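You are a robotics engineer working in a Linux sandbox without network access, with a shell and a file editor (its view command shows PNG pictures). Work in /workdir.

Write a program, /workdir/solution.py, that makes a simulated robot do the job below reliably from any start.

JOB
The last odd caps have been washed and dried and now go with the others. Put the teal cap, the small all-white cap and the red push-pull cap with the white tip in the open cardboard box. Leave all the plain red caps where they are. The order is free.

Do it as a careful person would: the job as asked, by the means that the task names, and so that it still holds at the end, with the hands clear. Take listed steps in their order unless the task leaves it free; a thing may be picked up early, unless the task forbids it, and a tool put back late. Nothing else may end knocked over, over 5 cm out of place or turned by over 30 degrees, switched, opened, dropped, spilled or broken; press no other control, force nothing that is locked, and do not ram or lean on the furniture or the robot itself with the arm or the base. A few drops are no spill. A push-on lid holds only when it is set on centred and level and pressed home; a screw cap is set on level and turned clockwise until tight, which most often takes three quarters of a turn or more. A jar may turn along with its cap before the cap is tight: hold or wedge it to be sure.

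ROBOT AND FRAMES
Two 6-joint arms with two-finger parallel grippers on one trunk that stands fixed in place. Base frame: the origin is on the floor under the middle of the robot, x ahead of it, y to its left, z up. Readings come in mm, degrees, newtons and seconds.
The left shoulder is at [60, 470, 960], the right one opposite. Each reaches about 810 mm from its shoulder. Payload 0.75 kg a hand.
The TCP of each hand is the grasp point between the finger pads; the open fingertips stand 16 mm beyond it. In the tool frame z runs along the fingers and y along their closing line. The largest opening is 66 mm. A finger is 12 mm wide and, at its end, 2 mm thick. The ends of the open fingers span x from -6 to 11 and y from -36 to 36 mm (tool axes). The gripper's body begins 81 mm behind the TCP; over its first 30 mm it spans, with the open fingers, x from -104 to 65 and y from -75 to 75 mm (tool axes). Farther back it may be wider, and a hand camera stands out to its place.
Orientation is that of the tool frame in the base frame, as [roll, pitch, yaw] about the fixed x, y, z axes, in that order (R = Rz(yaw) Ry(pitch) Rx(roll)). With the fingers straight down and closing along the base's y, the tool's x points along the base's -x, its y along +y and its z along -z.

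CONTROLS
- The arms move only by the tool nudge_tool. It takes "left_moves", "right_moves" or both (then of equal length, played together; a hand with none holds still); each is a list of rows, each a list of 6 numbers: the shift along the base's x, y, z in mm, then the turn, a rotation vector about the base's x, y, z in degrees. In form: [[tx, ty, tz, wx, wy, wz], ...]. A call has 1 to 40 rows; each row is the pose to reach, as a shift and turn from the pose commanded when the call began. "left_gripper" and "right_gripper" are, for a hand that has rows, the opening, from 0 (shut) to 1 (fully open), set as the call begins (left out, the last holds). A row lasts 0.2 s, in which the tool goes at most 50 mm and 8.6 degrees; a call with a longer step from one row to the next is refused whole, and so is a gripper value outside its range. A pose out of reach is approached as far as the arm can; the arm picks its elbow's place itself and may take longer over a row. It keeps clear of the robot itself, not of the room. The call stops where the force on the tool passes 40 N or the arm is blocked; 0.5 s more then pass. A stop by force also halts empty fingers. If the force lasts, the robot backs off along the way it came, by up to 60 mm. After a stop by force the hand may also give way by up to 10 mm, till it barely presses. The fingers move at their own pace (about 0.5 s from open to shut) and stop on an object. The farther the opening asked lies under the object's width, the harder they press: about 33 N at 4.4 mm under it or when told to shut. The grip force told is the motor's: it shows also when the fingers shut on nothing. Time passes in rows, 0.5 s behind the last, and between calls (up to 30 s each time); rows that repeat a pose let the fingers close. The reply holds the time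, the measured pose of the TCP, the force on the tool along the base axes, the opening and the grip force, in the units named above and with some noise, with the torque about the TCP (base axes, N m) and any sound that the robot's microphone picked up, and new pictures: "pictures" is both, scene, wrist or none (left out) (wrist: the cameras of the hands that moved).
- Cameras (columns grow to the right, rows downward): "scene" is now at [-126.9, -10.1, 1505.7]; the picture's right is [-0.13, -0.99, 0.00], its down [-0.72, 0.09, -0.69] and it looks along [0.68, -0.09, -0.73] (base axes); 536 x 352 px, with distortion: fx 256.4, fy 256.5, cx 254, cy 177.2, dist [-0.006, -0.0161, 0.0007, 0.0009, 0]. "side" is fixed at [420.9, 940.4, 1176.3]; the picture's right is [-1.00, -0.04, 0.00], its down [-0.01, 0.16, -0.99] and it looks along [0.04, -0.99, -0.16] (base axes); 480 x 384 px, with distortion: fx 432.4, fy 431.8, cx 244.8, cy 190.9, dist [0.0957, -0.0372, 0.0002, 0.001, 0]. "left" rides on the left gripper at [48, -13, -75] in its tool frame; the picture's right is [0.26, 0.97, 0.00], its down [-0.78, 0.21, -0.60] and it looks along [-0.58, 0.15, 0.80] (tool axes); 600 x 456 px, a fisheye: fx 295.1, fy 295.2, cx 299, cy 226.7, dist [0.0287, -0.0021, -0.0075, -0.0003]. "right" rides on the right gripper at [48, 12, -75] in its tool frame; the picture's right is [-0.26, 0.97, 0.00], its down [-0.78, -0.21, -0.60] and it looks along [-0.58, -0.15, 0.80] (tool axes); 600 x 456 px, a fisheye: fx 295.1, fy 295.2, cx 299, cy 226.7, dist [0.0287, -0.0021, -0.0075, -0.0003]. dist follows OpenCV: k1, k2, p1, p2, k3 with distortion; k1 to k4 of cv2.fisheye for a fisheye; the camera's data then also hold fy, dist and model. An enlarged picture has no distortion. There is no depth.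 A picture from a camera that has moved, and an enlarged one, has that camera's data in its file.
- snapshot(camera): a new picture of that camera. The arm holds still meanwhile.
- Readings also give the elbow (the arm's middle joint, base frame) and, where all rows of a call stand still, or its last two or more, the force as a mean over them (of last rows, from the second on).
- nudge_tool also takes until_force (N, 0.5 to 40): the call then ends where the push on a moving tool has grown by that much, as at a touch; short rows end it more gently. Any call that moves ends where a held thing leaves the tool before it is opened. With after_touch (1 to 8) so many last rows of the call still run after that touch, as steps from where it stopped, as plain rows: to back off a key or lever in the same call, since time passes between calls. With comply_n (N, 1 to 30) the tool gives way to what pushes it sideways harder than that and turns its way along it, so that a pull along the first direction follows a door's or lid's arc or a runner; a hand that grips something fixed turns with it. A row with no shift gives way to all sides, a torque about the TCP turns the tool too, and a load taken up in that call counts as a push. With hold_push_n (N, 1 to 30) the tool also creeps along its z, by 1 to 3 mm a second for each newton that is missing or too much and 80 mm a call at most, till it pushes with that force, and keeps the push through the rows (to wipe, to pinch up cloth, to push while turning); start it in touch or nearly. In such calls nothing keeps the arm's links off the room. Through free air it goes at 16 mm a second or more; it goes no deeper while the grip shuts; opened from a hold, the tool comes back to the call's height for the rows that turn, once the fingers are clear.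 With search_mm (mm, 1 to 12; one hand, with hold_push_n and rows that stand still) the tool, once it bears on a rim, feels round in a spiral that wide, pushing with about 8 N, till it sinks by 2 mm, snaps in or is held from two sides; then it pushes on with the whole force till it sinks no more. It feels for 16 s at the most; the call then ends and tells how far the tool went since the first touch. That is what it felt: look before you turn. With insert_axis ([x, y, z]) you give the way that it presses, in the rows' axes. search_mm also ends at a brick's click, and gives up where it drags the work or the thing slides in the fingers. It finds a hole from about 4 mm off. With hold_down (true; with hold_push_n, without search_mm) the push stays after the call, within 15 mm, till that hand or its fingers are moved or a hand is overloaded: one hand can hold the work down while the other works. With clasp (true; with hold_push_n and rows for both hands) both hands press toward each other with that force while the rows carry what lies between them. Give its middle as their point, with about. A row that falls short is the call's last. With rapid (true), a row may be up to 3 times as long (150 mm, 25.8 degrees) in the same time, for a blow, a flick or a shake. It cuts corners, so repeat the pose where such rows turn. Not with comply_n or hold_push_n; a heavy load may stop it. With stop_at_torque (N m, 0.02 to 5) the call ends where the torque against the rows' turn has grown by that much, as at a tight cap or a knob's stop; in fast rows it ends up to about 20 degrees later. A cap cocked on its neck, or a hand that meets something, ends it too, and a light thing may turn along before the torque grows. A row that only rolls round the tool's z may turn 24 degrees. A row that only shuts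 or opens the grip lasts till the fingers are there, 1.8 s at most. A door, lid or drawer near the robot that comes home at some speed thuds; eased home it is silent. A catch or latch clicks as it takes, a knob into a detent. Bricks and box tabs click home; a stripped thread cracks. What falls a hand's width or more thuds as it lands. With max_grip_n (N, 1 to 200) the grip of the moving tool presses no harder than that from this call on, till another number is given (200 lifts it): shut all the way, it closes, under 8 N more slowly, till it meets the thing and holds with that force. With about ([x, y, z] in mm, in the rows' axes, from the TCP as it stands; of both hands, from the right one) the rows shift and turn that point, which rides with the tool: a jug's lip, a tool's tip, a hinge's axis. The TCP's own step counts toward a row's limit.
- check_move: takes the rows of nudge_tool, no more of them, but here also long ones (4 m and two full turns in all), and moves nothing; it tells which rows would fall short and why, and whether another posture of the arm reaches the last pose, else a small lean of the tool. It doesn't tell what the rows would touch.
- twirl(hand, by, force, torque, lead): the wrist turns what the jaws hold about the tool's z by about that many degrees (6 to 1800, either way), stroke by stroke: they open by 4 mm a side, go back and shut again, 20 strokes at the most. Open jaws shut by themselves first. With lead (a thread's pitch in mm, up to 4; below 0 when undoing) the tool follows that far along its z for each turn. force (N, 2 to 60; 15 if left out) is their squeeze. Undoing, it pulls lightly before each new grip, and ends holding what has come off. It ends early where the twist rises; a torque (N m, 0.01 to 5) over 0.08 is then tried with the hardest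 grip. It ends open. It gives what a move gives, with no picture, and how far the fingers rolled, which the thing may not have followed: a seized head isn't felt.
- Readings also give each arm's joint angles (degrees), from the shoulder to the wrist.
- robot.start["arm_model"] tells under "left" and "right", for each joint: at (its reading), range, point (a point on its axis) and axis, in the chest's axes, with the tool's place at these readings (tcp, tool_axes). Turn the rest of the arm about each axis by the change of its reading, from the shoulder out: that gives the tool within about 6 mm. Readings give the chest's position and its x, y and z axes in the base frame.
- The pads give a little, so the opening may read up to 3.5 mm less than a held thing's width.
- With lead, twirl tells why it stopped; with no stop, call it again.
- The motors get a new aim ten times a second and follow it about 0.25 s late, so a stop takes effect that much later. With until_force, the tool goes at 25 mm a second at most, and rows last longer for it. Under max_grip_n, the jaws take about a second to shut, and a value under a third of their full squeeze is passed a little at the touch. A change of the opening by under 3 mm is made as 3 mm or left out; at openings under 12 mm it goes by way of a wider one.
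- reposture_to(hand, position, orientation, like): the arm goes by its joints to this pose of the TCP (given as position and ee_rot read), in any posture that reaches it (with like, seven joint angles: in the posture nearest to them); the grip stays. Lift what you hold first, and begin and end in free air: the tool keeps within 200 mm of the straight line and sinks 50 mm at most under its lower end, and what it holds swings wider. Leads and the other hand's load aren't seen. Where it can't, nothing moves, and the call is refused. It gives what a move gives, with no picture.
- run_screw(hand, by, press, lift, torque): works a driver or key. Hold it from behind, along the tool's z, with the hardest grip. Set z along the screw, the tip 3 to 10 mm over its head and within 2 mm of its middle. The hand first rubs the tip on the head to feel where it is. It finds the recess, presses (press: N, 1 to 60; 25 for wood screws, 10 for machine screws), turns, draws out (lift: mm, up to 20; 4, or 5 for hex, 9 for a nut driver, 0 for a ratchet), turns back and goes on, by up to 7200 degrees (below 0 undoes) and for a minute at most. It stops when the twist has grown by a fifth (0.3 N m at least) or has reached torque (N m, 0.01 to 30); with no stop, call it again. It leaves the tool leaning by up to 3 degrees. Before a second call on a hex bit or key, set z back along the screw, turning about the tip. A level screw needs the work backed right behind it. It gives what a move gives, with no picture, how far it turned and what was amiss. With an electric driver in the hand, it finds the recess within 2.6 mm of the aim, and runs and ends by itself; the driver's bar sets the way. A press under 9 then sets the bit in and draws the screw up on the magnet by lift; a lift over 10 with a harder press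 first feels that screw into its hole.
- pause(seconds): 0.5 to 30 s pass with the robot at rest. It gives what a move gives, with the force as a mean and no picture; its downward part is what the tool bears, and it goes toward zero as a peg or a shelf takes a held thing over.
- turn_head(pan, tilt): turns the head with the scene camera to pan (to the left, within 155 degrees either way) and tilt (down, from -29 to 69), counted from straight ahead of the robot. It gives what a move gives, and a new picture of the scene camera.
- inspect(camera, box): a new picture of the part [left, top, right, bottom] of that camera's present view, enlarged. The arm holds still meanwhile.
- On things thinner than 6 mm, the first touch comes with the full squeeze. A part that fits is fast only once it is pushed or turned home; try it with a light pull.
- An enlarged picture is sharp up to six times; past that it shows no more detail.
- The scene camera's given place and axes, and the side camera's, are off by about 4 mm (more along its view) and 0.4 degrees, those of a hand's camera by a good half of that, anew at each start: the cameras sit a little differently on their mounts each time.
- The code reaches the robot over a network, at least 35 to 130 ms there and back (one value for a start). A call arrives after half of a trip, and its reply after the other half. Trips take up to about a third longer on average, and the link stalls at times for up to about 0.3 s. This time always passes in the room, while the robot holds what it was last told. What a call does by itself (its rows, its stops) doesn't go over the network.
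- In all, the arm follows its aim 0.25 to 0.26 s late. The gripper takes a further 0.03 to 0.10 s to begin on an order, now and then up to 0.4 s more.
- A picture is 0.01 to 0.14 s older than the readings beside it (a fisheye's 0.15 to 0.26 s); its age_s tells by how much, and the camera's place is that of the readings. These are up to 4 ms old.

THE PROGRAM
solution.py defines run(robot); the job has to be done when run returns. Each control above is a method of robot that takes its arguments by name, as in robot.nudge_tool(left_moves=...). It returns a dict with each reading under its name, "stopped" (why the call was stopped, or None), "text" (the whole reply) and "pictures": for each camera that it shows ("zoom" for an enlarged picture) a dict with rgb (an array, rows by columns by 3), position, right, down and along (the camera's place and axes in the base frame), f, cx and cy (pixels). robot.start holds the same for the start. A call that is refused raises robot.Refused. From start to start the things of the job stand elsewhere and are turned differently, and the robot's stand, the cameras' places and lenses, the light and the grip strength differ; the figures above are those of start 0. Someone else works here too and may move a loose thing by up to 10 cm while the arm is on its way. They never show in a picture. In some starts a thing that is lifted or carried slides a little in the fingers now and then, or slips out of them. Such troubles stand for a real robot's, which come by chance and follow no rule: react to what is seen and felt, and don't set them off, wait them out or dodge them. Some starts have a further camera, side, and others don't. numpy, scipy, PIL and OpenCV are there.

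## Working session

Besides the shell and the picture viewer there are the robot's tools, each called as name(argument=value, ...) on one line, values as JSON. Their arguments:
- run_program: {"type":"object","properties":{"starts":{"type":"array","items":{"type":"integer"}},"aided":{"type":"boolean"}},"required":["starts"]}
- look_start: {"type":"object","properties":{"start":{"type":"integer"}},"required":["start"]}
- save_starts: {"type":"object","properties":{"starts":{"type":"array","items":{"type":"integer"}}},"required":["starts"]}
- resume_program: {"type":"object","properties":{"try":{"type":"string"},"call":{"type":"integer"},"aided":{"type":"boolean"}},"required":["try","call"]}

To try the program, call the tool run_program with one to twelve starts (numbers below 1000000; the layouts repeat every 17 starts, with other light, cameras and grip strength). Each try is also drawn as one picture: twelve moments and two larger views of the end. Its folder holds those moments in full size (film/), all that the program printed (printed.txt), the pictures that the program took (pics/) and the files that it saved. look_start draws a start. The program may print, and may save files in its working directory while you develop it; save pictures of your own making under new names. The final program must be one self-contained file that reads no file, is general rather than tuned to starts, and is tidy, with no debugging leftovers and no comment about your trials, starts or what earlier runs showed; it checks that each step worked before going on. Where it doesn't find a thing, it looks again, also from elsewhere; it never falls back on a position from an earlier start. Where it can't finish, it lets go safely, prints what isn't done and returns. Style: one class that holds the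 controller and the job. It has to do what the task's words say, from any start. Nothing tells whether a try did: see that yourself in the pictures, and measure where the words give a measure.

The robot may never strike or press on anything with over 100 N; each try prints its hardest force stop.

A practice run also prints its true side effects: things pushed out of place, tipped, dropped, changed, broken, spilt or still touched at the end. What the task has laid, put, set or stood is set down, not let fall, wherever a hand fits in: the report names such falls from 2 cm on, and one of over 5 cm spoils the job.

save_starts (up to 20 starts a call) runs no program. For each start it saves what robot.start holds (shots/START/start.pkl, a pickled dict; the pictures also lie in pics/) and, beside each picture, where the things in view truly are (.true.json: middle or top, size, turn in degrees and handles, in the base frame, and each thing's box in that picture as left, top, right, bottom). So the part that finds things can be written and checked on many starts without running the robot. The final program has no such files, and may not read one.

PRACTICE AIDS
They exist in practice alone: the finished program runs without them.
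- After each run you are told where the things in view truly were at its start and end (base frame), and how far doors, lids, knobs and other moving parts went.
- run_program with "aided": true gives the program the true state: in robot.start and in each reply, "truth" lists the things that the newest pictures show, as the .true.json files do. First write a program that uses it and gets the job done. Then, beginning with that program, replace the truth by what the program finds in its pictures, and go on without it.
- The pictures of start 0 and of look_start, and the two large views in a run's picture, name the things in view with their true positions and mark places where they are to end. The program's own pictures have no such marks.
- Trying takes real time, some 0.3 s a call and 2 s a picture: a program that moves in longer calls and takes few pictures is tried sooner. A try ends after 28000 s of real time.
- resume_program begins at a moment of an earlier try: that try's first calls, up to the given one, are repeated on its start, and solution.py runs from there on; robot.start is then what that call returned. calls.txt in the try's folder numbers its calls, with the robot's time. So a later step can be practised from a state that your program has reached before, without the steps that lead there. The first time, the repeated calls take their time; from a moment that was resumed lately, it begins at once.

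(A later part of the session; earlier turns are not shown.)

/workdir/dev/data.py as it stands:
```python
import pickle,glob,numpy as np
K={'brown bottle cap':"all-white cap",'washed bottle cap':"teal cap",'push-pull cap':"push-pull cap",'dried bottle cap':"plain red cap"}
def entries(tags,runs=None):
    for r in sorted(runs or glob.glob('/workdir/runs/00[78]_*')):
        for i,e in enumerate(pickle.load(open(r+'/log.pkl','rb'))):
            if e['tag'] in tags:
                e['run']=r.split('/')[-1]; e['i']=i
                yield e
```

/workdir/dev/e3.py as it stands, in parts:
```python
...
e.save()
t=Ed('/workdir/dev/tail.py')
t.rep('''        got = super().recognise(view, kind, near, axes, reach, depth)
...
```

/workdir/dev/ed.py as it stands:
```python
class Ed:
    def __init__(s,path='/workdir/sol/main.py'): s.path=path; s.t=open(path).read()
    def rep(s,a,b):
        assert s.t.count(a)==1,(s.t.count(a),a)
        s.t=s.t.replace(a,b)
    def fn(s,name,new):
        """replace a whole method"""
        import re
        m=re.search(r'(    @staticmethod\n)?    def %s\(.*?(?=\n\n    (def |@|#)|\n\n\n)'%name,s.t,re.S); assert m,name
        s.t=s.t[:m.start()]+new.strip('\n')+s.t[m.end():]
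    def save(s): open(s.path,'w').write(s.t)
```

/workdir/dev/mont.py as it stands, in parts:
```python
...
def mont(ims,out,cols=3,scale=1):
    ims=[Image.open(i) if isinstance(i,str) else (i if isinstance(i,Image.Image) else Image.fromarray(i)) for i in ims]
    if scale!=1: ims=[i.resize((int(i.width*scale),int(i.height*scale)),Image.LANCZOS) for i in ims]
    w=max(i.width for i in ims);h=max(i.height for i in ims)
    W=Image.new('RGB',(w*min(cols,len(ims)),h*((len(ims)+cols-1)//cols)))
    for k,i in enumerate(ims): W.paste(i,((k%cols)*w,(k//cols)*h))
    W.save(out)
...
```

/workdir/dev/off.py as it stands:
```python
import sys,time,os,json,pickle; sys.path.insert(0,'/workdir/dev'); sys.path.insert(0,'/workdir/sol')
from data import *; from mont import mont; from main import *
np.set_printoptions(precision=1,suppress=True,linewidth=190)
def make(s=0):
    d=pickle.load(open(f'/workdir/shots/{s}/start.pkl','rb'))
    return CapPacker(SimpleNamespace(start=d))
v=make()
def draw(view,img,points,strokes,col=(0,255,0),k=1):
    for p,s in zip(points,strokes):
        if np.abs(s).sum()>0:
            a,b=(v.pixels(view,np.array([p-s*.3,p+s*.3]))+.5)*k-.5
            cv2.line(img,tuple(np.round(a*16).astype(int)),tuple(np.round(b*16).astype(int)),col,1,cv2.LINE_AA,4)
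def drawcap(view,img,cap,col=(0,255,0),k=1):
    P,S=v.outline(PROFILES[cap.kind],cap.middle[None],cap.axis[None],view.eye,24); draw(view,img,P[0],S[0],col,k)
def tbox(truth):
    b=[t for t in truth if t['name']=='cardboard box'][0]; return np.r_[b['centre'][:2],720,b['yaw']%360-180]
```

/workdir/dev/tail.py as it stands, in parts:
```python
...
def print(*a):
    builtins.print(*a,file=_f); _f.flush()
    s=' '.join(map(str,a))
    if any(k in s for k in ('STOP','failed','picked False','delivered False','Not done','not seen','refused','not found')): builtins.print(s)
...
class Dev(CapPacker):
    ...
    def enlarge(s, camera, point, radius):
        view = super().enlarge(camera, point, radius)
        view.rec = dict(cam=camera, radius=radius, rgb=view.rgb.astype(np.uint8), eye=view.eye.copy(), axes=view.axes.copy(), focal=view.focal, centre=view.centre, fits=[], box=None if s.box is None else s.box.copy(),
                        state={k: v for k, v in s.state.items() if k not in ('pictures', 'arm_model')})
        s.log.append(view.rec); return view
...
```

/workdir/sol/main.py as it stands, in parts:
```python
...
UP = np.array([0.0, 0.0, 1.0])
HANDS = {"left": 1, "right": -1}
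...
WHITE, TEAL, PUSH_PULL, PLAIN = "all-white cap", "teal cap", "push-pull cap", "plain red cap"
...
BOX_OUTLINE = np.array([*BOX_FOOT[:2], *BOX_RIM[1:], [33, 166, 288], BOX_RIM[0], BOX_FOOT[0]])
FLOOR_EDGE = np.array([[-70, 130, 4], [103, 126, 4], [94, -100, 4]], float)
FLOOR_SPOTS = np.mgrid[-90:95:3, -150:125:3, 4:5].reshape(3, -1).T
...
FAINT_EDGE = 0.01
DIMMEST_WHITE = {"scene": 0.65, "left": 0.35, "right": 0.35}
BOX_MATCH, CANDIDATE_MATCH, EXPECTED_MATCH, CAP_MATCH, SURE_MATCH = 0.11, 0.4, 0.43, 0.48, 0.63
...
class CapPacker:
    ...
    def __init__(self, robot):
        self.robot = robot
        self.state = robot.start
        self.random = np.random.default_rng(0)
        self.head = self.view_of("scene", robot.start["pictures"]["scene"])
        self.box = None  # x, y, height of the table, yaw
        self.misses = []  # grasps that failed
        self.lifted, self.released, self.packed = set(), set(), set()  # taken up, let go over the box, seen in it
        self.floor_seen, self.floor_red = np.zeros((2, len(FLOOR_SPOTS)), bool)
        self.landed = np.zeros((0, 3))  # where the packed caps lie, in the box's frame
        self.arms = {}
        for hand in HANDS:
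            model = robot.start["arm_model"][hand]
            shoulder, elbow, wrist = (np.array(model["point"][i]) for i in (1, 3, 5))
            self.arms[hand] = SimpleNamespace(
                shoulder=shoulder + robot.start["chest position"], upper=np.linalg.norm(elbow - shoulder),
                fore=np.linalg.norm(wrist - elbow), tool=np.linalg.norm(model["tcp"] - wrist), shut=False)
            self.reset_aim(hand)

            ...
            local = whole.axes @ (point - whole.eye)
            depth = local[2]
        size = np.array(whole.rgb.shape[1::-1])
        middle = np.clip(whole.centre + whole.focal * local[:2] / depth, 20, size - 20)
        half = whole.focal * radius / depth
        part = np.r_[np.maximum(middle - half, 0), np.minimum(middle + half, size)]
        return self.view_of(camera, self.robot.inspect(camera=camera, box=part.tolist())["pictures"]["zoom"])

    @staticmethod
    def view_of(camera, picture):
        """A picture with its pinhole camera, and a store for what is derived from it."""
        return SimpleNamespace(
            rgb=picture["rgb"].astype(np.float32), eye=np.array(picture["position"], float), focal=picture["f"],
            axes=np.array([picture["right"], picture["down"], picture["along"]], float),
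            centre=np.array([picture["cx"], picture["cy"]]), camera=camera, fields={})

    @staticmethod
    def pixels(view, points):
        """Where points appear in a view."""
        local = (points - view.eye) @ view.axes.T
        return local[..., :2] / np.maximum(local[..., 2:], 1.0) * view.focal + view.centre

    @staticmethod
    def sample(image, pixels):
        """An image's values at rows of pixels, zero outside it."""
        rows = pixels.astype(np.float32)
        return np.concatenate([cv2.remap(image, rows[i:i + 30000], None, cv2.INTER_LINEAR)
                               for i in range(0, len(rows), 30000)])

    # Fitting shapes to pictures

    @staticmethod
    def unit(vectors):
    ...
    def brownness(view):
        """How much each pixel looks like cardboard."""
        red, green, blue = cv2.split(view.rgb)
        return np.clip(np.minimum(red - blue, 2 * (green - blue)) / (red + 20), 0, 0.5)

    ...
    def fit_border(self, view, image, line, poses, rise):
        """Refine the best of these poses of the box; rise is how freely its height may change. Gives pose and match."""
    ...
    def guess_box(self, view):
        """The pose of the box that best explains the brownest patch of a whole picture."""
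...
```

```bash
cd /workdir/dev; cat > t25.py <<'EOF'
from off import *
import glob
np.set_printoptions(precision=2)
rows=[];ims=[]
for d in sorted(glob.glob('/workdir/shots/*')):
    s=d.split('/')[-1]; v=make(s); view=v.head
    T=json.load(open(d+'/pics/000_scene.true.json'))
    T=T if isinstance(T,list) else T[[k for k in T if isinstance(T[k],list)][0]]
    by={t['name']:t for t in T}
    b=v.guess_box(view); tb=tbox(T)
    out=[s,(b-tb).round(0).tolist()]
    for name,kind in K.items():
        if name not in by: 
            if kind!=PLAIN: out.append('no '+kind)
            continue
        bx=by[name]['box']; 
        l,t,r,bt=[int(round(x)) for x in bx]
        crop=view.rgb[t:bt+1,l:r+1].reshape(-1,3)
        c=np.array([(l+r)/2,(t+bt)/2]); 
        if kind==WHITE:
            w=int(view.focal*150/np.linalg.norm(np.array(by[name]['centre'])-view.eye))
            reg=view.rgb[int(c[1])-w:int(c[1])+w,int(c[0])-w:int(c[0])+w].max(2)
            px=view.rgb[int(c[1])-1:int(c[1])+3,int(c[0])-1:int(c[0])+3].reshape(-1,3)
            out.append(f"white bright {np.percentile(px.max(1),15)/np.percentile(reg,90):.2f} grey {np.median(px.min(1)/px.max(1)):.2f}")
            ims.append(cv2.resize(view.rgb[int(c[1])-20:int(c[1])+20,int(c[0])-15:int(c[0])+75].astype(np.uint8),None,fx=2.4,fy=2.4,interpolation=cv2.INTER_CUBIC))
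        elif kind==TEAL:
            out.append(f"teal {np.percentile((crop[:,0]+3)/np.minimum(crop[:,1],crop[:,2]),15):.2f}")
        elif kind==PUSH_PULL:
            out.append(f"red {np.percentile((crop[:,1:].max(1)+3)/crop[:,0],10):.2f}")
    print(*out)
mont(ims,'show.png',7)
EOF
python t25.py
```

```text
0 [8.0, 2.0, -1.0, 0.0] white bright 0.80 grey 0.98 teal 0.26 red 0.46
1 [5.0, -6.0, -2.0, -1.0] white bright 0.88 grey 0.98 teal 0.25 red 0.41
10 [-1.0, 1.0, -4.0, -0.0] white bright 0.74 grey 0.99 teal 0.18 red 0.37
11 [10.0, 2.0, -5.0, -0.0] white bright 0.71 grey 0.95 teal 0.20 red 0.45
12 [10.0, 2.0, -1.0, -0.0] white bright 0.81 grey 0.96 teal 0.32 red 0.40
13 [6.0, 7.0, -10.0, 0.0] white bright 0.70 grey 0.99 teal 0.24 red 0.44
14 [6.0, 5.0, -11.0, -1.0] white bright 0.73 grey 0.96 teal 0.28 red 0.51
15 [-3.0, 2.0, 5.0, -1.0] white bright 0.85 grey 0.91 teal 0.25 red 0.39
16 [8.0, 3.0, -3.0, -0.0] white bright 0.80 grey 0.96 teal 0.28 red 0.41
2 [0.0, -0.0, -2.0, -1.0] white bright 0.84 grey 0.96 teal 0.18 red 0.36
3 [12.0, 2.0, -7.0, -0.0] white bright 0.95 grey 0.90 teal 0.34 red 0.43
4 [4.0, 1.0, -9.0, 0.0] white bright 0.82 grey 0.95 teal 0.18 red 0.33
5 [4.0, 2.0, -7.0, 0.0] white bright 0.74 grey 0.98 teal 0.27 red 0.43
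6 [2.0, 1.0, -10.0, -0.0] white bright 0.70 grey 0.96 teal 0.21 red 0.36
7 [17.0, 8.0, -14.0, 0.0] white bright 0.85 grey 0.92 teal 0.25 red 0.54
8 [6.0, 4.0, 1.0, 0.0] white bright 0.82 grey 0.97 teal 0.25 red 0.43
9 [11.0, -4.0, -2.0, -1.0] white bright 0.70 grey 0.95 teal 0.27 red 0.41
900 [1.0, -3.0, 1.0, -1.0] white bright 0.80 grey 0.93 teal 0.18 red 0.37
901 [8.0, 12.0, 6.0, 0.0] white bright 0.70 grey 0.94 teal 0.22 red 0.38
902 [1.0, 4.0, -2.0, -0.0] white bright 0.88 grey 0.95 teal 0.25 red 0.39
903 [12.0, 4.0, -2.0, 0.0] white bright 0.82 grey 0.97 teal 0.22 red 0.38
904 [3.0, 3.0, -5.0, 0.0] white bright 0.98 grey 0.97 teal 0.28 red 0.44
905 [2.0, 1.0, -1.0, -1.0] white bright 0.86 grey 0.97 teal 0.18 red 0.40
906 [8.0, 1.0, -5.0, -1.0] white bright 0.75 grey 0.94 teal 0.23 red 0.41
907 [5.0, 8.0, -4.0, -0.0] white bright 0.72 grey 0.97 teal 0.30 red 0.45
908 [6.0, -4.0, -10.0, -1.0] white bright 0.86 grey 0.93 teal 0.24 red 0.36
909 [-7.0, -2.0, -1.0, -0.0] white bright 0.77 grey 0.86 teal 0.33 red 0.38
910 [5.0, -2.0, -1.0, -0.0] white bright 0.72 grey 0.90 teal 0.25 red 0.42
911 [4.0, 3.0, -3.0, -0.0] white bright 0.76 grey 0.96 teal 0.28 red 0.44
912 [8.0, -0.0, 2.0, -1.0] white bright 0.64 grey 0.93 teal 0.25 red 0.40
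913 [1.0, 3.0, -1.0, -0.0] white bright 0.91 grey 0.91 teal 0.22 red 0.40
914 [3.0, 2.0, -10.0, 0.0] white bright 0.80 grey 0.97 teal 0.21 red 0.40
915 [2.0, -5.0, -3.0, -1.0] white bright 0.91 grey 0.98 teal 0.18 red 0.36
916 [3.0, -1.0, -4.0, -1.0] white bright 0.76 grey 0.96 teal 0.27 red 0.44
917 [3.0, -2.0, -5.0, -0.0] white bright 0.95 grey 0.94 teal 0.19 red 0.33
918 [9.0, 1.0, -7.0, -0.0] white bright 0.71 grey 0.95 teal 0.23 red 0.45
919 [-0.0, 0.0, -1.0, -0.0] white bright 0.87 grey 0.92 teal 0.33 red 0.42
920 [2.0, 8.0, 7.0, 0.0] white bright 0.76 grey 0.79 teal 0.24 red 0.36
921 [8.0, -0.0, -7.0, -0.0] white bright 0.80 grey 0.98 teal 0.18 red 0.40
922 [8.0, -5.0, -9.0, -0.0] white bright 0.67 grey 0.95 teal 0.23 red 0.51
923 [6.0, 1.0, -6.0, 0.0] white bright 0.88 grey 0.96 teal 0.19 red 0.40
924 [13.0, -1.0, -5.0, -1.0] white bright 0.69 grey 0.94 teal 0.23 red 0.38
925 [18.0, 0.0, -16.0, -0.0] white bright 0.75 grey 0.96 teal 0.25 red 0.55
926 [1.0, 4.0, 2.0, -1.0] white bright 0.70 grey 0.96 teal 0.19 red 0.36
927 [-2.0, 5.0, 2.0, -0.0] white bright 0.81 grey 0.89 teal 0.24 red 0.34
928 [7.0, 1.0, -6.0, -0.0] white bright 0.76 grey 0.95 teal 0.22 red 0.37
929 [5.0, 3.0, -10.0, -0.0] white bright 0.72 grey 0.96 teal 0.20 red 0.40
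930 [26.0, 4.0, -12.0, -0.0] white bright 0.85 grey 0.87 teal 0.20 red 0.53
931 [1.0, 7.0, -6.0, 1.0] white bright 0.68 grey 0.98 teal 0.21 red 0.37
932 [-1.0, 2.0, -8.0, -1.0] white bright 0.76 grey 0.90 teal 0.22 red 0.49
933 [0.0, -1.0, -4.0, -0.0] white bright 0.71 grey 0.99 teal 0.21 red 0.40
934 [-0.0, 3.0, 1.0, -1.0] white bright 0.78 grey 0.95 teal 0.27 red 0.38
935 [17.0, 8.0, 4.0, -0.0] white bright 0.78 grey 0.94 teal 0.18 red 0.43
936 [11.0, -5.0, -8.0, -0.0] white bright 0.76 grey 0.94 teal 0.29 red 0.45
937 [9.0, -2.0, -2.0, 0.0] white bright 0.86 grey 0.97 teal 0.19 red 0.37
938 [10.0, -1.0, -7.0, -0.0] white bright 0.85 grey 0.97 teal 0.31 red 0.39
939 [14.0, 5.0, -9.0, -0.0] white bright 0.79 grey 0.89 teal 0.19 red 0.55
```

View /workdir/dev/show.png

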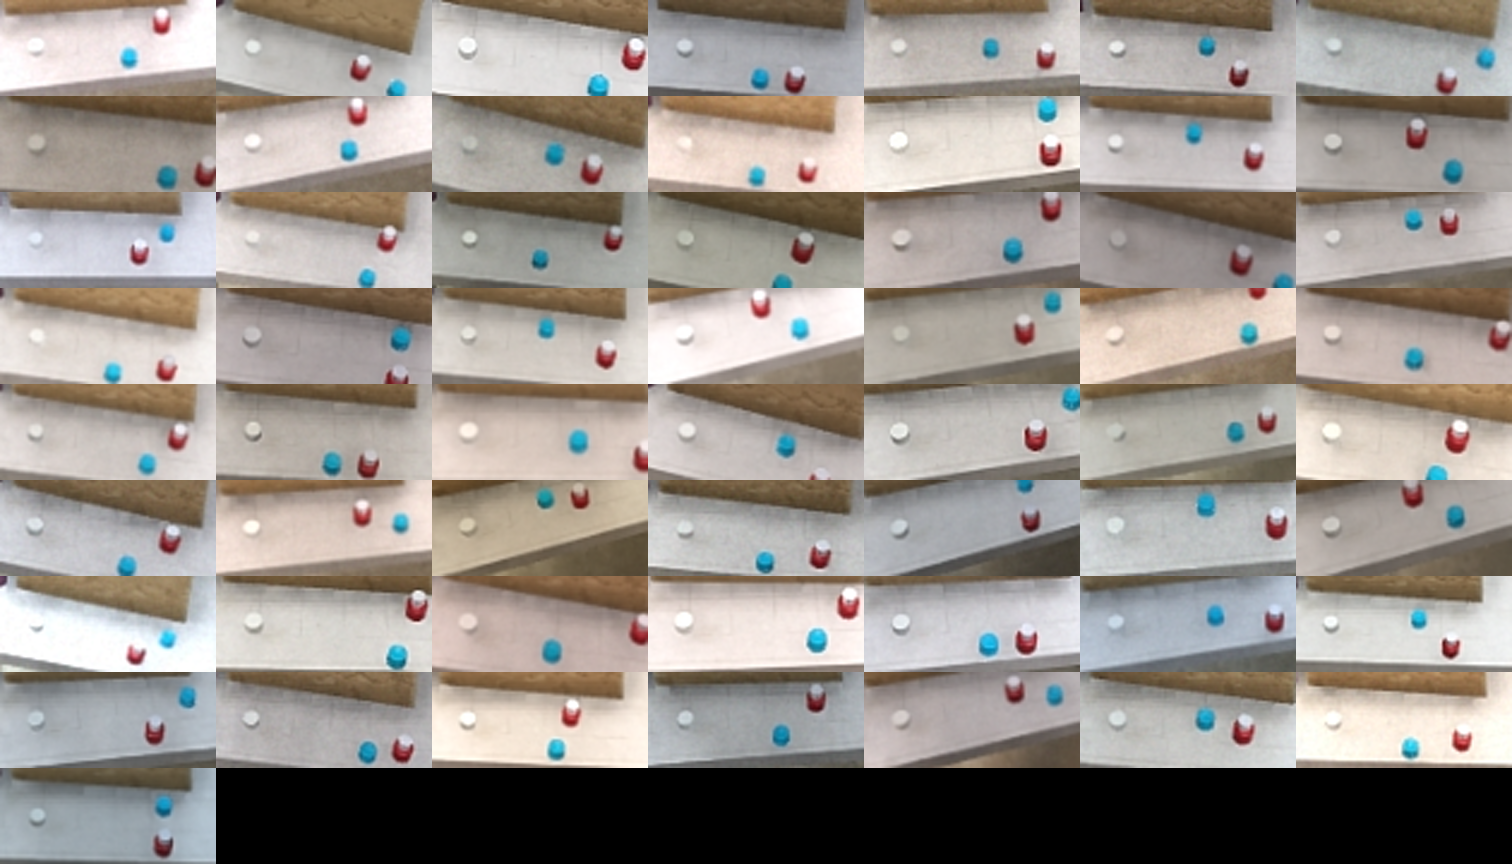

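```bash
cd /workdir/dev; cat > t26.py <<'EOF'
from off import *
import glob
np.set_printoptions(precision=2)
def white_of(rgb):
    px=rgb.reshape(-1,3).astype(float); px=px[px.max(1)<250]
    level=px.min(1)
    w=px[level>np.percentile(level,85)].mean(0); return w/w.mean()
R=[];ims=[]
for d in sorted(glob.glob('/workdir/shots/*')):
    s=d.split('/')[-1]; v=make(s); view=v.head; P=v.robot.start['pictures']
    w={c:white_of(P[c]['rgb']) for c in ('scene','left','right')}
    ms=[]
    for g in (1,w['scene']):
        view.rgb=(P['scene']['rgb']/g).astype(np.float32)
        b=v.guess_box(view); ms.append(v.fit_border(view,v.brownness(view),BOX_OUTLINE,b[None],2)[1])
    R.append(ms); 
    odd=max(np.ptp(x) for x in w.values())
    if odd>.16:
        print(s,np.array(ms),*w.values())
        for c in w:
            im=P[c]['rgb']; ims.append(cv2.resize(im,(240,170),interpolation=cv2.INTER_AREA)); ims.append(cv2.resize(np.clip(im/w[c],0,255).astype(np.uint8),(240,170),interpolation=cv2.INTER_AREA))
print(np.percentile(R,[0,10,50,90,100],axis=0).T.round(3).tolist())
mont(ims[:54],'show.png',6)
EOF
python t26.py
```

```text
920 [0.16 0.18] [1.09 1.02 0.89] [1.09 1.01 0.9 ] [1.07 1.01 0.92]
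924 [0.18 0.18] [1.03 1.   0.97] [1.08 1.01 0.91] [1.04 1.   0.96]
929 [0.17 0.17] [0.99 1.   1.01] [0.99 1.   1.  ] [0.88 1.04 1.08]
934 [0.18 0.2 ] [1.07 1.01 0.93] [1.13 0.99 0.88] [1.05 1.   0.95]
938 [0.19 0.2 ] [1.07 1.01 0.92] [1.08 1.01 0.91] [1.04 1.   0.97]
[[0.149, 0.166, 0.179, 0.188, 0.192], [0.162, 0.169, 0.179, 0.188, 0.197]]
```

View /workdir/dev/show.png

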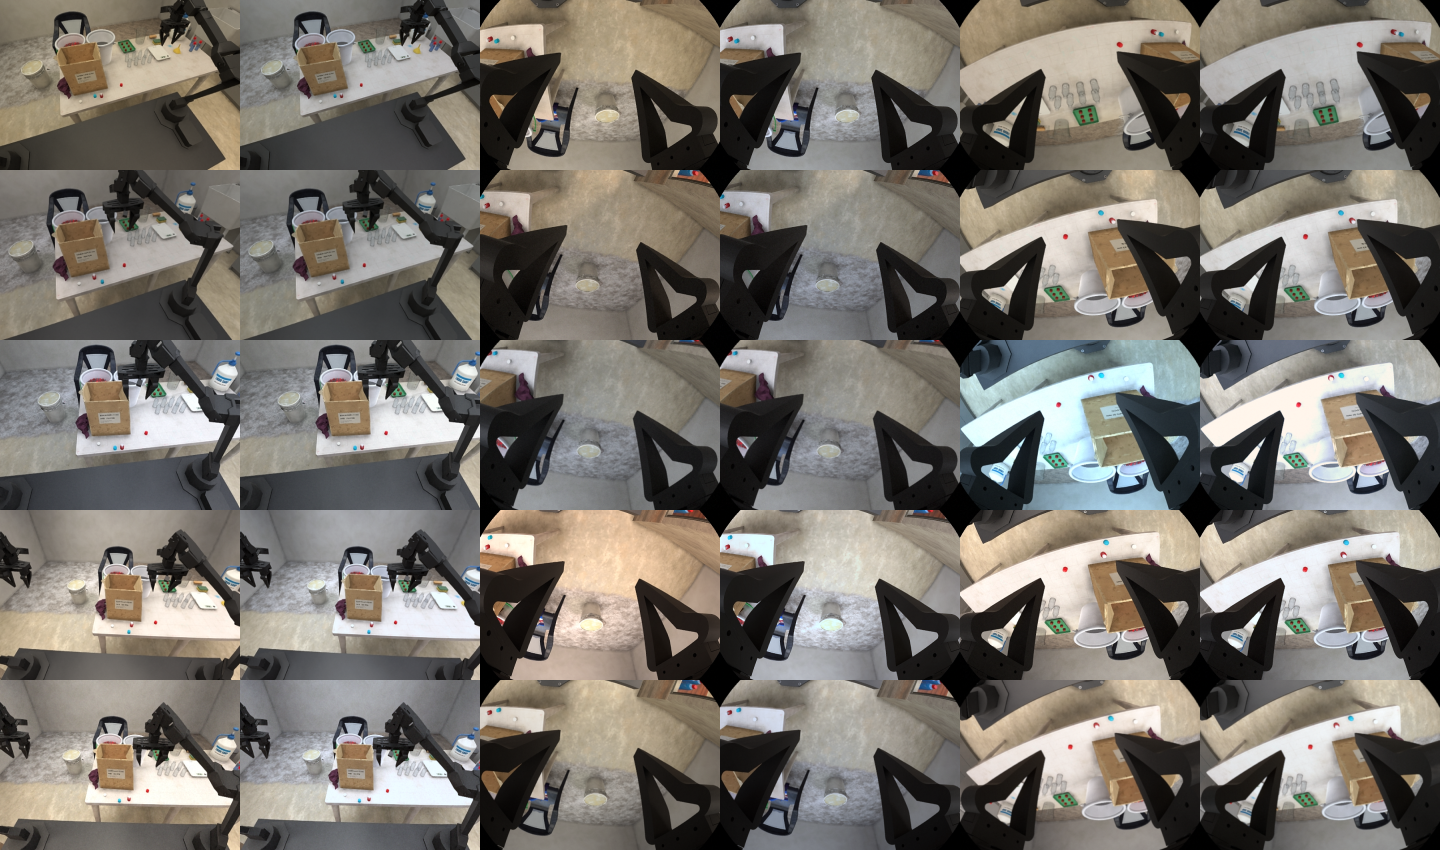

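```bash
cd /workdir/dev; cat > t27.py <<'EOF'
from off import *
import glob,collections
np.set_printoptions(precision=2)
def est(rgb):
    px=cv2.blur(rgb.astype(np.float32),(5,5)).reshape(-1,3); px=px[(px.max(1)<245)&(px.min(1)>20)]
    level=px.min(1); ch=px/px.mean(1,keepdims=True)
    o={'none':np.ones(3),'bright':ch[level>np.percentile(level,85)].mean(0),'median':np.median(ch,0),
       'dark':np.median(ch[level<np.percentile(level,20)],0),'top':np.median(ch[level>np.percentile(level,97)],0)}
    o['both']=(o['dark']+o['bright'])/2
    o['ends']=(o['dark']+o['top'])/2
    return o
D=collections.defaultdict(list)
for d in sorted(glob.glob('/workdir/shots/*')):
    s=d.split('/')[-1]; P=pickle.load(open(d+'/start.pkl','rb'))['pictures']
    for c in ('scene','left','right'):
        T=json.load(open(d+f'/pics/000_{c}.true.json')); T=T if isinstance(T,list) else T[[k for k in T if isinstance(T[k],list)][0]]
        t=[x for x in T if x['name']=='brown bottle cap']
        if not t: continue
        l,tp,r,b=[int(x) for x in t[0]['box']]
        px=P[c]['rgb'][max(tp-2,0):b+3,max(l-2,0):r+3].reshape(-1,3).astype(float); px=px[(px.max(1)<248)&(px.min(1)>60)]
        if len(px)<15: continue
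        true=np.median(px/px.mean(1,keepdims=True),0)
        for k,w in est(P[c]['rgb']).items():
            q=true/w; D[c,k].append([q.min()/q.max(),q[0]/q[2]])
for k in D: print(k,len(D[k]),np.percentile(D[k],[0,5,50,95,100],axis=0).T.round(2).tolist())
EOF
python t27.py
```

```text
('scene', 'none') 57 [[0.79, 0.87, 0.95, 0.98, 0.99], [0.88, 0.93, 1.05, 1.15, 1.26]]
('scene', 'bright') 57 [[0.96, 0.97, 0.98, 0.99, 1.0], [0.97, 0.98, 1.02, 1.03, 1.04]]
('scene', 'median') 57 [[0.94, 0.97, 0.99, 1.0, 1.0], [0.94, 0.97, 1.0, 1.01, 1.04]]
('scene', 'dark') 57 [[0.89, 0.93, 0.97, 0.99, 1.0], [0.94, 0.98, 1.03, 1.07, 1.13]]
('scene', 'top') 57 [[0.95, 0.96, 0.98, 0.99, 0.99], [0.98, 1.01, 1.02, 1.04, 1.05]]
('scene', 'both') 57 [[0.94, 0.96, 0.98, 1.0, 1.0], [0.97, 0.99, 1.02, 1.05, 1.06]]
('scene', 'ends') 57 [[0.94, 0.95, 0.97, 0.99, 1.0], [0.97, 1.0, 1.03, 1.05, 1.07]]
('left', 'none') 57 [[0.79, 0.87, 0.93, 0.99, 1.0], [0.87, 0.94, 1.06, 1.15, 1.26]]
('left', 'bright') 57 [[0.92, 0.95, 0.98, 0.99, 0.99], [0.92, 0.95, 0.98, 1.02, 1.02]]
('left', 'median') 57 [[0.88, 0.9, 0.93, 0.96, 0.97], [0.88, 0.9, 0.93, 0.96, 0.97]]
('left', 'dark') 57 [[0.83, 0.86, 0.94, 0.98, 0.98], [0.83, 0.86, 0.94, 0.98, 1.0]]
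('left', 'top') 57 [[0.92, 0.95, 0.99, 1.0, 1.0], [0.92, 1.0, 1.01, 1.04, 1.06]]
('left', 'both') 57 [[0.88, 0.91, 0.96, 0.99, 0.99], [0.88, 0.91, 0.96, 0.99, 0.99]]
('left', 'ends') 57 [[0.91, 0.93, 0.97, 0.99, 1.0], [0.91, 0.93, 0.97, 0.99, 1.01]]
('right', 'none') 57 [[0.75, 0.86, 0.95, 0.99, 1.0], [0.75, 0.93, 1.04, 1.15, 1.2]]
('right', 'bright') 57 [[0.91, 0.96, 0.98, 1.0, 1.0], [0.91, 0.96, 1.01, 1.04, 1.05]]
('right', 'median') 57 [[0.89, 0.92, 0.97, 0.99, 0.99], [0.89, 0.92, 0.97, 1.0, 1.01]]
('right', 'dark') 57 [[0.88, 0.9, 0.95, 0.99, 0.99], [0.88, 0.9, 0.95, 1.0, 1.11]]
('right', 'top') 57 [[0.87, 0.94, 0.98, 1.0, 1.0], [0.87, 1.0, 1.02, 1.06, 1.11]]
('right', 'both') 57 [[0.92, 0.94, 0.98, 1.0, 1.0], [0.92, 0.94, 0.98, 1.01, 1.02]]
('right', 'ends') 57 [[0.94, 0.96, 0.99, 1.0, 1.0], [0.94, 0.96, 0.99, 1.01, 1.02]]
```

```bash
cd /workdir/dev; cat > e4.py <<'EOF'
from ed import Ed
e=Ed()
e.rep('''DIMMEST_WHITE = {"scene": 0.65,''','''DIMMEST_WHITE = {"scene": 0.6,''')
e.rep('''        self.head = self.view_of("scene", robot.start["pictures"]["scene"])
''','''        self.casts = {camera: self.colour_cast(picture) for camera, picture in robot.start["pictures"].items()}
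        self.head = self.view_of("scene", robot.start["pictures"]["scene"])
''')
e.fn('view_of','''
    @staticmethod
    def colour_cast(picture):
        """The tint that a camera gives to white, from the bright but not dazzled parts of a picture."""
        colours = picture["rgb"].reshape(-1, 3).astype(np.float32)
        colours = colours[colours.max(1) < 248]
        white = colours[colours.min(1) >= np.percentile(colours.min(1), 85)].mean(0) + 1
        return white / white.mean()

    def view_of(self, camera, picture):
        """A picture in true colours with its pinhole camera, and a store for what is derived from it."""
        return SimpleNamespace(
            rgb=picture["rgb"].astype(np.float32) / self.casts[camera], camera=camera,
            eye=np.array(picture["position"], float), focal=picture["f"],
            axes=np.array([picture["right"], picture["down"], picture["along"]], float),
            centre=np.array([picture["cx"], picture["cy"]]), fields={})
''')
e.save()
t=Ed('/workdir/dev/tail.py')
t.rep("rgb=view.rgb.astype(np.uint8)","rgb=view.rgb.clip(0, 255).astype(np.uint8)")
t.save()
EOF
python e4.py; cat > t28.py <<'EOF'
# floor fit with and without white balance
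from off import *
import glob
from PIL import Image
R=[]
for r in sorted(glob.glob('/workdir/runs/01[01]_*')):
    casts={c:v.colour_cast({'rgb':np.array(Image.open(f'{r}/pics/000_{c}.png').convert('RGB'))}) for c in HANDS}
    for rec in pickle.load(open(r+'/log.pkl','rb')):
        if rec['radius']!=200: continue
        o=[]
        for g in (1,casts[rec['cam']]):
            view=SimpleNamespace(rgb=rec['rgb'].astype(np.float32)/g,eye=rec['eye'],axes=rec['axes'],focal=rec['focal'],centre=rec['centre'],fields={},camera=rec['cam'])
            shifts = np.mgrid[-50:51:5, -50:51:5, 0:1, -6:7:3].reshape(4, -1).T
            seen, m = v.fit_border(view, np.maximum(v.brownness(view), 0.22), FLOOR_EDGE, rec['box'] + shifts, 0)
            turn = Rotation.from_euler("z", seen[3], degrees=True).as_matrix()
            view.eye, view.axes = (view.eye - seen[:3]) @ turn, view.axes @ turn
            px = v.pixels(view, FLOOR_SPOTS[:, None] + 8 * UP)
            o.append(np.r_[seen-rec['box'],m*100,100*(v.sample(v.brownness(view), px)[:, 0] > 0.08).mean()])
        R.append(o)
        if np.abs(o[0]-o[1])[:2].max()>5 or abs(o[0][5]-o[1][5])>10: print(r[14:],round(rec['state']['time']),rec['cam'],*o)
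R=np.array(R); print(len(R)); print(np.percentile(R,[0,10,50,100],axis=0).transpose(1,0,2))
EOF
python t28.py; cd ..; cat sol/main.py dev/tail.py > solution.py
```

```text
011_start4 97 left [-6.8 -5.1  0.   2.  13.6 74.5] [-6.7 -4.9  0.   2.  13.6 63.5]
011_start4 190 left [-6.4 -5.7  0.   2.  13.3 72.4] [-6.3 -5.6  0.   1.9 13.1 61.8]
78
[[[-26.2 -34.2   0.   -2.9   8.7  51.2]
  [-17.5 -20.2   0.   -1.5  10.   58.9]
  [  0.3  -4.8   0.    0.4  12.4  63. ]
  [ 28.3  28.8   0.    5.   14.7  74.5]]

 [[-26.3 -34.2   0.   -2.9   8.8  51.3]
  [-17.6 -20.1   0.   -1.4  10.5  57.7]
  [  0.3  -4.7   0.    0.4  12.2  61.8]
  [ 28.2  28.8   0.    5.1  13.9  70. ]]]
```

run_program(starts=[925,929,920,934,932,912,904,930,939,909,901,922])

```text
start 925: the program ran to its end; ended at 178 s after 92 calls; force stops 0; side effects: none; picture: runs/014_start925/film.png
truly, at the start (base frame, mm): brown bottle cap middle [430.0, 90.0, 728.0], turned 180.0 degrees; cardboard box middle [601.0, 5.0, 867.0], turned 180.0 degrees; washed bottle cap middle [443.0, -124.0, 730.0], turned 36.0 degrees; push-pull cap middle [402.0, -76.0, 739.0], turned -165.0 degrees; marked box flap middle [524.0, 19.0, 955.0], turned to -0.0 degrees (shut 75.0, open 170.0); back box flap middle [614.0, -105.0, 962.0], turned to -0.0 degrees (shut 75.0, open 170.0)
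truly, at the end (base frame, mm): brown bottle cap middle [663.0, 43.0, 732.0], turned -1.0 degrees; cardboard box middle [601.0, 5.0, 867.0], turned 180.0 degrees; washed bottle cap middle [553.0, 37.0, 734.0], turned 107.0 degrees; push-pull cap middle [688.0, 61.0, 738.0], turned 2.0 degrees
truly, parts that move: marked box flap turns from 75 (shut) to 170 (open) degrees: -0 at the start, -0 to -0 on the way, -0 at the end; back box flap turns from 75 (shut) to 170 (open) degrees: -0 at the start, -0 to -0 on the way, -0 at the end; front box flap turns from 75 (shut) to 170 (open) degrees: -0 at the start, -0 to -0 on the way, -0 at the end; outer box flap turns from 250 (shut) to 0 (open) degrees: -0 at the start, -0 to -0 on the way, -0 at the end; green bucket handle turns from 0 (shut) to 256 (open) degrees: -0 at the start, -0 to -0 on the way, -0 at the end; white bucket handle turns from 0 (shut) to 256 (open) degrees: -0 at the start, -0 to -0 on the way, -0 at the end

start 929: the program ran to its end; ended at 185 s after 91 calls; force stops 0; side effects: none; picture: runs/014_start929/film.png
truly, at the start (base frame, mm): brown bottle cap middle [380.0, 40.0, 728.0], turned -180.0 degrees; cardboard box middle [551.0, -45.0, 867.0], turned 180.0 degrees; washed bottle cap middle [336.0, -72.0, 730.0], turned 16.0 degrees; push-pull cap middle [335.0, -121.0, 739.0], turned -121.0 degrees; marked box flap middle [474.0, -31.0, 955.0], turned to -0.0 degrees (shut 75.0, open 170.0); back box flap middle [564.0, -155.0, 962.0], turned to -0.0 degrees (shut 75.0, open 170.0)
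truly, at the end (base frame, mm): brown bottle cap middle [600.0, -23.0, 732.0], turned -40.0 degrees; cardboard box middle [551.0, -45.0, 867.0], turned 180.0 degrees; washed bottle cap middle [548.0, 14.0, 737.0], turned 47.0 degrees; push-pull cap middle [587.0, 3.0, 738.0], turned -31.0 degrees
truly, parts that move: marked box flap turns from 75 (shut) to 170 (open) degrees: -0 at the start, -0 to -0 on the way, -0 at the end; back box flap turns from 75 (shut) to 170 (open) degrees: -0 at the start, -0 to -0 on the way, -0 at the end; front box flap turns from 75 (shut) to 170 (open) degrees: -0 at the start, -0 to -0 on the way, -0 at the end; outer box flap turns from 250 (shut) to 0 (open) degrees: -0 at the start, -0 to -0 on the way, -0 at the end; green bucket handle turns from 0 (shut) to 256 (open) degrees: -0 at the start, -0 to -0 on the way, -0 at the end

start 920: the program ran to its end; ended at 175 s after 88 calls; force stops 0; side effects: none; picture: runs/014_start920/film.png
truly, at the start (base frame, mm): brown bottle cap middle [380.0, 90.0, 728.0], turned -180.0 degrees; cardboard box middle [551.0, 5.0, 867.0], turned 180.0 degrees; washed bottle cap middle [394.0, -29.0, 730.0], turned -80.0 degrees; push-pull cap middle [379.0, -80.0, 739.0], turned 73.0 degrees
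truly, at the end (base frame, mm): brown bottle cap middle [562.0, 72.0, 732.0], turned 114.0 degrees; cardboard box middle [551.0, 5.0, 867.0], turned -180.0 degrees; washed bottle cap middle [528.0, 68.0, 737.0], turned -83.0 degrees; push-pull cap middle [608.0, 74.0, 738.0], turned -34.0 degrees
truly, parts that move: marked box flap turns from 75 (shut) to 170 (open) degrees: -0 at the start, -0 to -0 on the way, -0 at the end; front box flap turns from 75 (shut) to 170 (open) degrees: -0 at the start, -0 to -0 on the way, -0 at the end; back box flap turns from 75 (shut) to 170 (open) degrees: -0 at the start, -0 to -0 on the way, -0 at the end; outer box flap turns from 250 (shut) to 0 (open) degrees: -0 at the start, -0 to -0 on the way, -0 at the end; green bucket handle turns from 0 (shut) to 256 (open) degrees: -0 at the start, -0 to -0 on the way, -0 at the end; white bucket handle turns from 0 (shut) to 256 (open) degrees: -0 at the start, -0 to -0 on the way, -0 at the end

start 934: the program ran to its end; ended at 172 s after 89 calls; force stops 0; side effects: none; picture: runs/014_start934/film.png
truly, at the start (base frame, mm): brown bottle cap middle [430.0, 40.0, 728.0], turned -180.0 degrees; cardboard box middle [601.0, -45.0, 867.0], turned 180.0 degrees; washed bottle cap middle [386.0, -92.0, 730.0], turned 15.0 degrees; push-pull cap middle [446.0, -117.0, 739.0], turned -158.0 degrees; marked box flap middle [524.0, -31.0, 955.0], turned to -0.0 degrees (shut 75.0, open 170.0); back box flap middle [614.0, -155.0, 962.0], turned to -0.0 degrees (shut 75.0, open 170.0)
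truly, at the end (base frame, mm): brown bottle cap middle [627.0, -16.0, 732.0], turned -61.0 degrees; cardboard box middle [601.0, -45.0, 867.0], turned -180.0 degrees; washed bottle cap middle [525.0, 4.0, 734.0], turned 105.0 degrees; push-pull cap middle [643.0, 66.0, 738.0], turned -77.0 degrees
truly, parts that move: marked box flap turns from 75 (shut) to 170 (open) degrees: -0 at the start, -0 to -0 on the way, -0 at the end; back box flap turns from 75 (shut) to 170 (open) degrees: -0 at the start, -0 to -0 on the way, -0 at the end; front box flap turns from 75 (shut) to 170 (open) degrees: -0 at the start, -0 to -0 on the way, -0 at the end; outer box flap turns from 250 (shut) to 0 (open) degrees: -0 at the start, -0 to -0 on the way, -0 at the end; green bucket handle turns from 0 (shut) to 256 (open) degrees: -0 at the start, -0 to -0 on the way, -0 at the end

start 932: the program ran to its end; ended at 190 s after 95 calls; force stops 0; side effects: none; picture: runs/014_start932/film.png
truly, at the start (base frame, mm): brown bottle cap middle [380.0, 40.0, 728.0], turned -180.0 degrees; cardboard box middle [551.0, -45.0, 867.0], turned 180.0 degrees; washed bottle cap middle [394.0, -187.0, 730.0], turned 148.0 degrees; push-pull cap middle [344.0, -128.0, 739.0], turned 0.0 degrees; marked box flap middle [474.0, -31.0, 955.0], turned to -0.0 degrees (shut 75.0, open 170.0); back box flap middle [564.0, -155.0, 962.0], turned to -0.0 degrees (shut 75.0, open 170.0)
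truly, at the end (base frame, mm): brown bottle cap middle [568.0, -29.0, 736.0], turned -29.0 degrees; cardboard box middle [551.0, -45.0, 867.0], turned 180.0 degrees; washed bottle cap middle [473.0, -6.0, 737.0], turned 97.0 degrees; push-pull cap middle [580.0, 7.0, 738.0], turned 151.0 degrees
truly, parts that move: marked box flap turns from 75 (shut) to 170 (open) degrees: -0 at the start, -0 to -0 on the way, -0 at the end; back box flap turns from 75 (shut) to 170 (open) degrees: -0 at the start, -0 to -0 on the way, -0 at the end; front box flap turns from 75 (shut) to 170 (open) degrees: -0 at the start, -0 to -0 on the way, -0 at the end; outer box flap turns from 250 (shut) to 0 (open) degrees: -0 at the start, -0 to -0 on the way, -0 at the end; green bucket handle turns from 0 (shut) to 256 (open) degrees: -0 at the start, -0 to -0 on the way, -0 at the end; white bucket handle turns from 0 (shut) to 256 (open) degrees: -0 at the start, -0 to -0 on the way, -0 at the end

start 912: the program ran to its end; ended at 189 s after 96 calls; force stops 0; side effects: none; picture: runs/014_start912/film.png
truly, at the start (base frame, mm): brown bottle cap middle [380.0, 40.0, 728.0], turned 180.0 degrees; cardboard box middle [551.0, -45.0, 867.0], turned 180.0 degrees; washed bottle cap middle [336.0, -72.0, 730.0], turned 16.0 degrees; push-pull cap middle [335.0, -121.0, 739.0], turned -121.0 degrees; marked box flap middle [474.0, -31.0, 955.0], turned to -0.0 degrees (shut 75.0, open 170.0); back box flap middle [564.0, -155.0, 962.0], turned to -0.0 degrees (shut 75.0, open 170.0)
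truly, at the end (base frame, mm): brown bottle cap middle [544.0, 13.0, 732.0], turned 155.0 degrees; cardboard box middle [551.0, -45.0, 867.0], turned 180.0 degrees; washed bottle cap middle [570.0, -35.0, 734.0], turned -145.0 degrees; push-pull cap middle [537.0, -16.0, 738.0], turned -59.0 degrees
truly, parts that move: marked box flap turns from 75 (shut) to 170 (open) degrees: -0 at the start, -0 to -0 on the way, -0 at the end; back box flap turns from 75 (shut) to 170 (open) degrees: -0 at the start, -0 to -0 on the way, -0 at the end; front box flap turns from 75 (shut) to 170 (open) degrees: -0 at the start, -0 to -0 on the way, -0 at the end; outer box flap turns from 250 (shut) to 0 (open) degrees: -0 at the start, -0 to -0 on the way, -0 at the end; green bucket handle turns from 0 (shut) to 256 (open) degrees: -0 at the start, -0 to -0 on the way, -0 at the end; white bucket handle turns from 0 (shut) to 256 (open) degrees: -0 at the start, -0 to -0 on the way, -0 at the end

start 904: the program ran to its end; ended at 174 s after 90 calls; force stops 0; side effects: none; picture: runs/014_start904/film.png
truly, at the start (base frame, mm): brown bottle cap middle [430.0, 90.0, 728.0], turned -180.0 degrees; cardboard box middle [601.0, 5.0, 867.0], turned 180.0 degrees; washed bottle cap middle [384.0, -29.0, 730.0], turned -96.0 degrees; push-pull cap middle [400.0, -106.0, 739.0], turned -130.0 degrees
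truly, at the end (base frame, mm): brown bottle cap middle [629.0, 73.0, 732.0], turned 137.0 degrees; cardboard box middle [601.0, 5.0, 867.0], turned -180.0 degrees; washed bottle cap middle [595.0, 111.0, 737.0], turned 77.0 degrees; push-pull cap middle [674.0, 9.0, 738.0], turned 76.0 degrees
truly, parts that move: marked box flap turns from 75 (shut) to 170 (open) degrees: -0 at the start, -0 to -0 on the way, -0 at the end; front box flap turns from 75 (shut) to 170 (open) degrees: -0 at the start, -0 to -0 on the way, -0 at the end; back box flap turns from 75 (shut) to 170 (open) degrees: -0 at the start, -0 to -0 on the way, -0 at the end; outer box flap turns from 250 (shut) to 0 (open) degrees: -0 at the start, -0 to -0 on the way, -0 at the end; green bucket handle turns from 0 (shut) to 256 (open) degrees: -0 at the start, -0 to -0 on the way, -0 at the end

start 930: the program ran to its end; ended at 194 s after 101 calls; force stops 0; side effects: none; picture: runs/014_start930/film.png
truly, at the start (base frame, mm): brown bottle cap middle [430.0, 90.0, 728.0], turned -180.0 degrees; cardboard box middle [601.0, 5.0, 867.0], turned 180.0 degrees; washed bottle cap middle [418.0, -52.0, 730.0], turned -178.0 degrees; push-pull cap middle [393.0, -134.0, 739.0], turned -86.0 degrees
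truly, at the end (base frame, mm): brown bottle cap middle [651.0, 89.0, 732.0], turned -7.0 degrees; cardboard box middle [601.0, 5.0, 867.0], turned 180.0 degrees; washed bottle cap middle [587.0, 91.0, 734.0], turned -88.0 degrees; push-pull cap middle [578.0, 41.0, 738.0], turned -44.0 degrees
truly, parts that move: marked box flap turns from 75 (shut) to 170 (open) degrees: -0 at the start, -0 to -0 on the way, -0 at the end; front box flap turns from 75 (shut) to 170 (open) degrees: -0 at the start, -0 to -0 on the way, -0 at the end; outer box flap turns from 250 (shut) to 0 (open) degrees: -0 at the start, -0 to -0 on the way, -0 at the end; back box flap turns from 75 (shut) to 170 (open) degrees: -0 at the start, -0 to -0 on the way, -0 at the end; green bucket handle turns from 0 (shut) to 256 (open) degrees: -0 at the start, -0 to -0 on the way, -0 at the end; white bucket handle turns from 0 (shut) to 256 (open) degrees: -0 at the start, -0 to -0 on the way, -0 at the end
[138]   picked False gap 48.0 err [-14.9   4.7  31.3] F [ -9.1 -10.8   6.6]

start 939: the program ran to its end; ended at 169 s after 88 calls; force stops 0; side effects: none; picture: runs/014_start939/film.png
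truly, at the start (base frame, mm): brown bottle cap middle [380.0, 90.0, 728.0], turned -180.0 degrees; cardboard box middle [551.0, 5.0, 867.0], turned 180.0 degrees; washed bottle cap middle [403.0, -105.0, 730.0], turned 180.0 degrees; push-pull cap middle [338.0, -99.0, 739.0], turned 150.0 degrees
truly, at the end (base frame, mm): brown bottle cap middle [631.0, 33.0, 732.0], turned -7.0 degrees; cardboard box middle [551.0, 5.0, 867.0], turned -180.0 degrees; washed bottle cap middle [538.0, 82.0, 734.0], turned 27.0 degrees; push-pull cap middle [628.0, 77.0, 738.0], turned 79.0 degrees
truly, parts that move: marked box flap turns from 75 (shut) to 170 (open) degrees: -0 at the start, -0 to -0 on the way, -0 at the end; outer box flap turns from 250 (shut) to 0 (open) degrees: -0 at the start, -0 to -0 on the way, -0 at the end; back box flap turns from 75 (shut) to 170 (open) degrees: -0 at the start, -0 to -0 on the way, -0 at the end; front box flap turns from 75 (shut) to 170 (open) degrees: -0 at the start, -0 to -0 on the way, -0 at the end; green bucket handle turns from 0 (shut) to 256 (open) degrees: -0 at the start, -0 to -0 on the way, -0 at the end

start 909: the program ran to its end; ended at 169 s after 91 calls; force stops 0; side effects: none; picture: runs/014_start909/film.png
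truly, at the start (base frame, mm): brown bottle cap middle [430.0, 90.0, 728.0], turned 180.0 degrees; cardboard box middle [601.0, 5.0, 867.0], turned 180.0 degrees; washed bottle cap middle [382.0, -94.0, 730.0], turned 99.0 degrees; push-pull cap middle [457.0, -124.0, 739.0], turned -5.0 degrees; marked box flap middle [524.0, 19.0, 955.0], turned to -0.0 degrees (shut 75.0, open 170.0); back box flap middle [614.0, -105.0, 962.0], turned to -0.0 degrees (shut 75.0, open 170.0)
truly, at the end (base frame, mm): brown bottle cap middle [640.0, 40.0, 732.0], turned -27.0 degrees; cardboard box middle [601.0, 5.0, 867.0], turned 180.0 degrees; washed bottle cap middle [628.0, 13.0, 734.0], turned -70.0 degrees; push-pull cap middle [607.0, 109.0, 738.0], turned -65.0 degrees
truly, parts that move: marked box flap turns from 75 (shut) to 170 (open) degrees: -0 at the start, -0 to -0 on the way, -0 at the end; back box flap turns from 75 (shut) to 170 (open) degrees: -0 at the start, -0 to -0 on the way, -0 at the end; front box flap turns from 75 (shut) to 170 (open) degrees: -0 at the start, -0 to -0 on the way, -0 at the end; outer box flap turns from 250 (shut) to 0 (open) degrees: -0 at the start, -0 to -0 on the way, -0 at the end; green bucket handle turns from 0 (shut) to 256 (open) degrees: -0 at the start, -0 to -0 on the way, -0 at the end

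start 901: the program ran to its end; ended at 212 s after 112 calls; force stops 0; side effects: none; picture: runs/014_start901/film.png
truly, at the start (base frame, mm): brown bottle cap middle [430.0, 90.0, 728.0], turned -180.0 degrees; cardboard box middle [601.0, 5.0, 867.0], turned 180.0 degrees; washed bottle cap middle [392.0, -48.0, 730.0], turned -135.0 degrees; push-pull cap middle [447.0, -105.0, 739.0], turned -162.0 degrees; marked box flap middle [524.0, 19.0, 955.0], turned to -0.0 degrees (shut 75.0, open 170.0); back box flap middle [614.0, -105.0, 962.0], turned to -0.0 degrees (shut 75.0, open 170.0)
truly, at the end (base frame, mm): brown bottle cap middle [608.0, 84.0, 732.0], turned 144.0 degrees; cardboard box middle [601.0, 5.0, 867.0], turned -180.0 degrees; washed bottle cap middle [688.0, 53.0, 736.0], turned -53.0 degrees; push-pull cap middle [688.0, 9.0, 743.0], turned -168.0 degrees
truly, parts that move: marked box flap turns from 75 (shut) to 170 (open) degrees: -0 at the start, -0 to -0 on the way, -0 at the end; back box flap turns from 75 (shut) to 170 (open) degrees: -0 at the start, -0 to -0 on the way, -0 at the end; front box flap turns from 75 (shut) to 170 (open) degrees: -0 at the start, -0 to -0 on the way, -0 at the end; outer box flap turns from 250 (shut) to 0 (open) degrees: -0 at the start, -0 to -0 on the way, -0 at the end; green bucket handle turns from 0 (shut) to 256 (open) degrees: -0 at the start, -0 to -0 on the way, -0 at the end
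The push-pull cap was let go over the box, but was not seen inside it.

start 922: the program ran to its end; ended at 183 s after 91 calls; force stops 0; side effects: none; picture: runs/014_start922/film.png
truly, at the start (base frame, mm): brown bottle cap middle [380.0, 90.0, 728.0], turned 180.0 degrees; cardboard box middle [551.0, 5.0, 867.0], turned 180.0 degrees; washed bottle cap middle [403.0, -105.0, 730.0], turned 180.0 degrees; push-pull cap middle [338.0, -99.0, 739.0], turned 150.0 degrees; marked box flap middle [474.0, 19.0, 955.0], turned to -0.0 degrees (shut 75.0, open 170.0); back box flap middle [564.0, -105.0, 962.0], turned to -0.0 degrees (shut 75.0, open 170.0)
truly, at the end (base frame, mm): brown bottle cap middle [603.0, 35.0, 732.0], turned 136.0 degrees; cardboard box middle [551.0, 5.0, 867.0], turned 180.0 degrees; washed bottle cap middle [534.0, 70.0, 734.0], turned 9.0 degrees; push-pull cap middle [616.0, 9.0, 738.0], turned -86.0 degrees
truly, parts that move: marked box flap turns from 75 (shut) to 170 (open) degrees: -0 at the start, -0 to -0 on the way, -0 at the end; back box flap turns from 75 (shut) to 170 (open) degrees: -0 at the start, -0 to -0 on the way, -0 at the end; outer box flap turns from 250 (shut) to 0 (open) degrees: -0 at the start, -0 to -0 on the way, -0 at the end; front box flap turns from 75 (shut) to 170 (open) degrees: -0 at the start, -0 to -0 on the way, -0 at the end; green bucket handle turns from 0 (shut) to 256 (open) degrees: -0 at the start, -0 to -0 on the way, -0 at the end; white bucket handle turns from 0 (shut) to 256 (open) degrees: -0 at the start, -0 to -0 on the way, -0 at the end
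```

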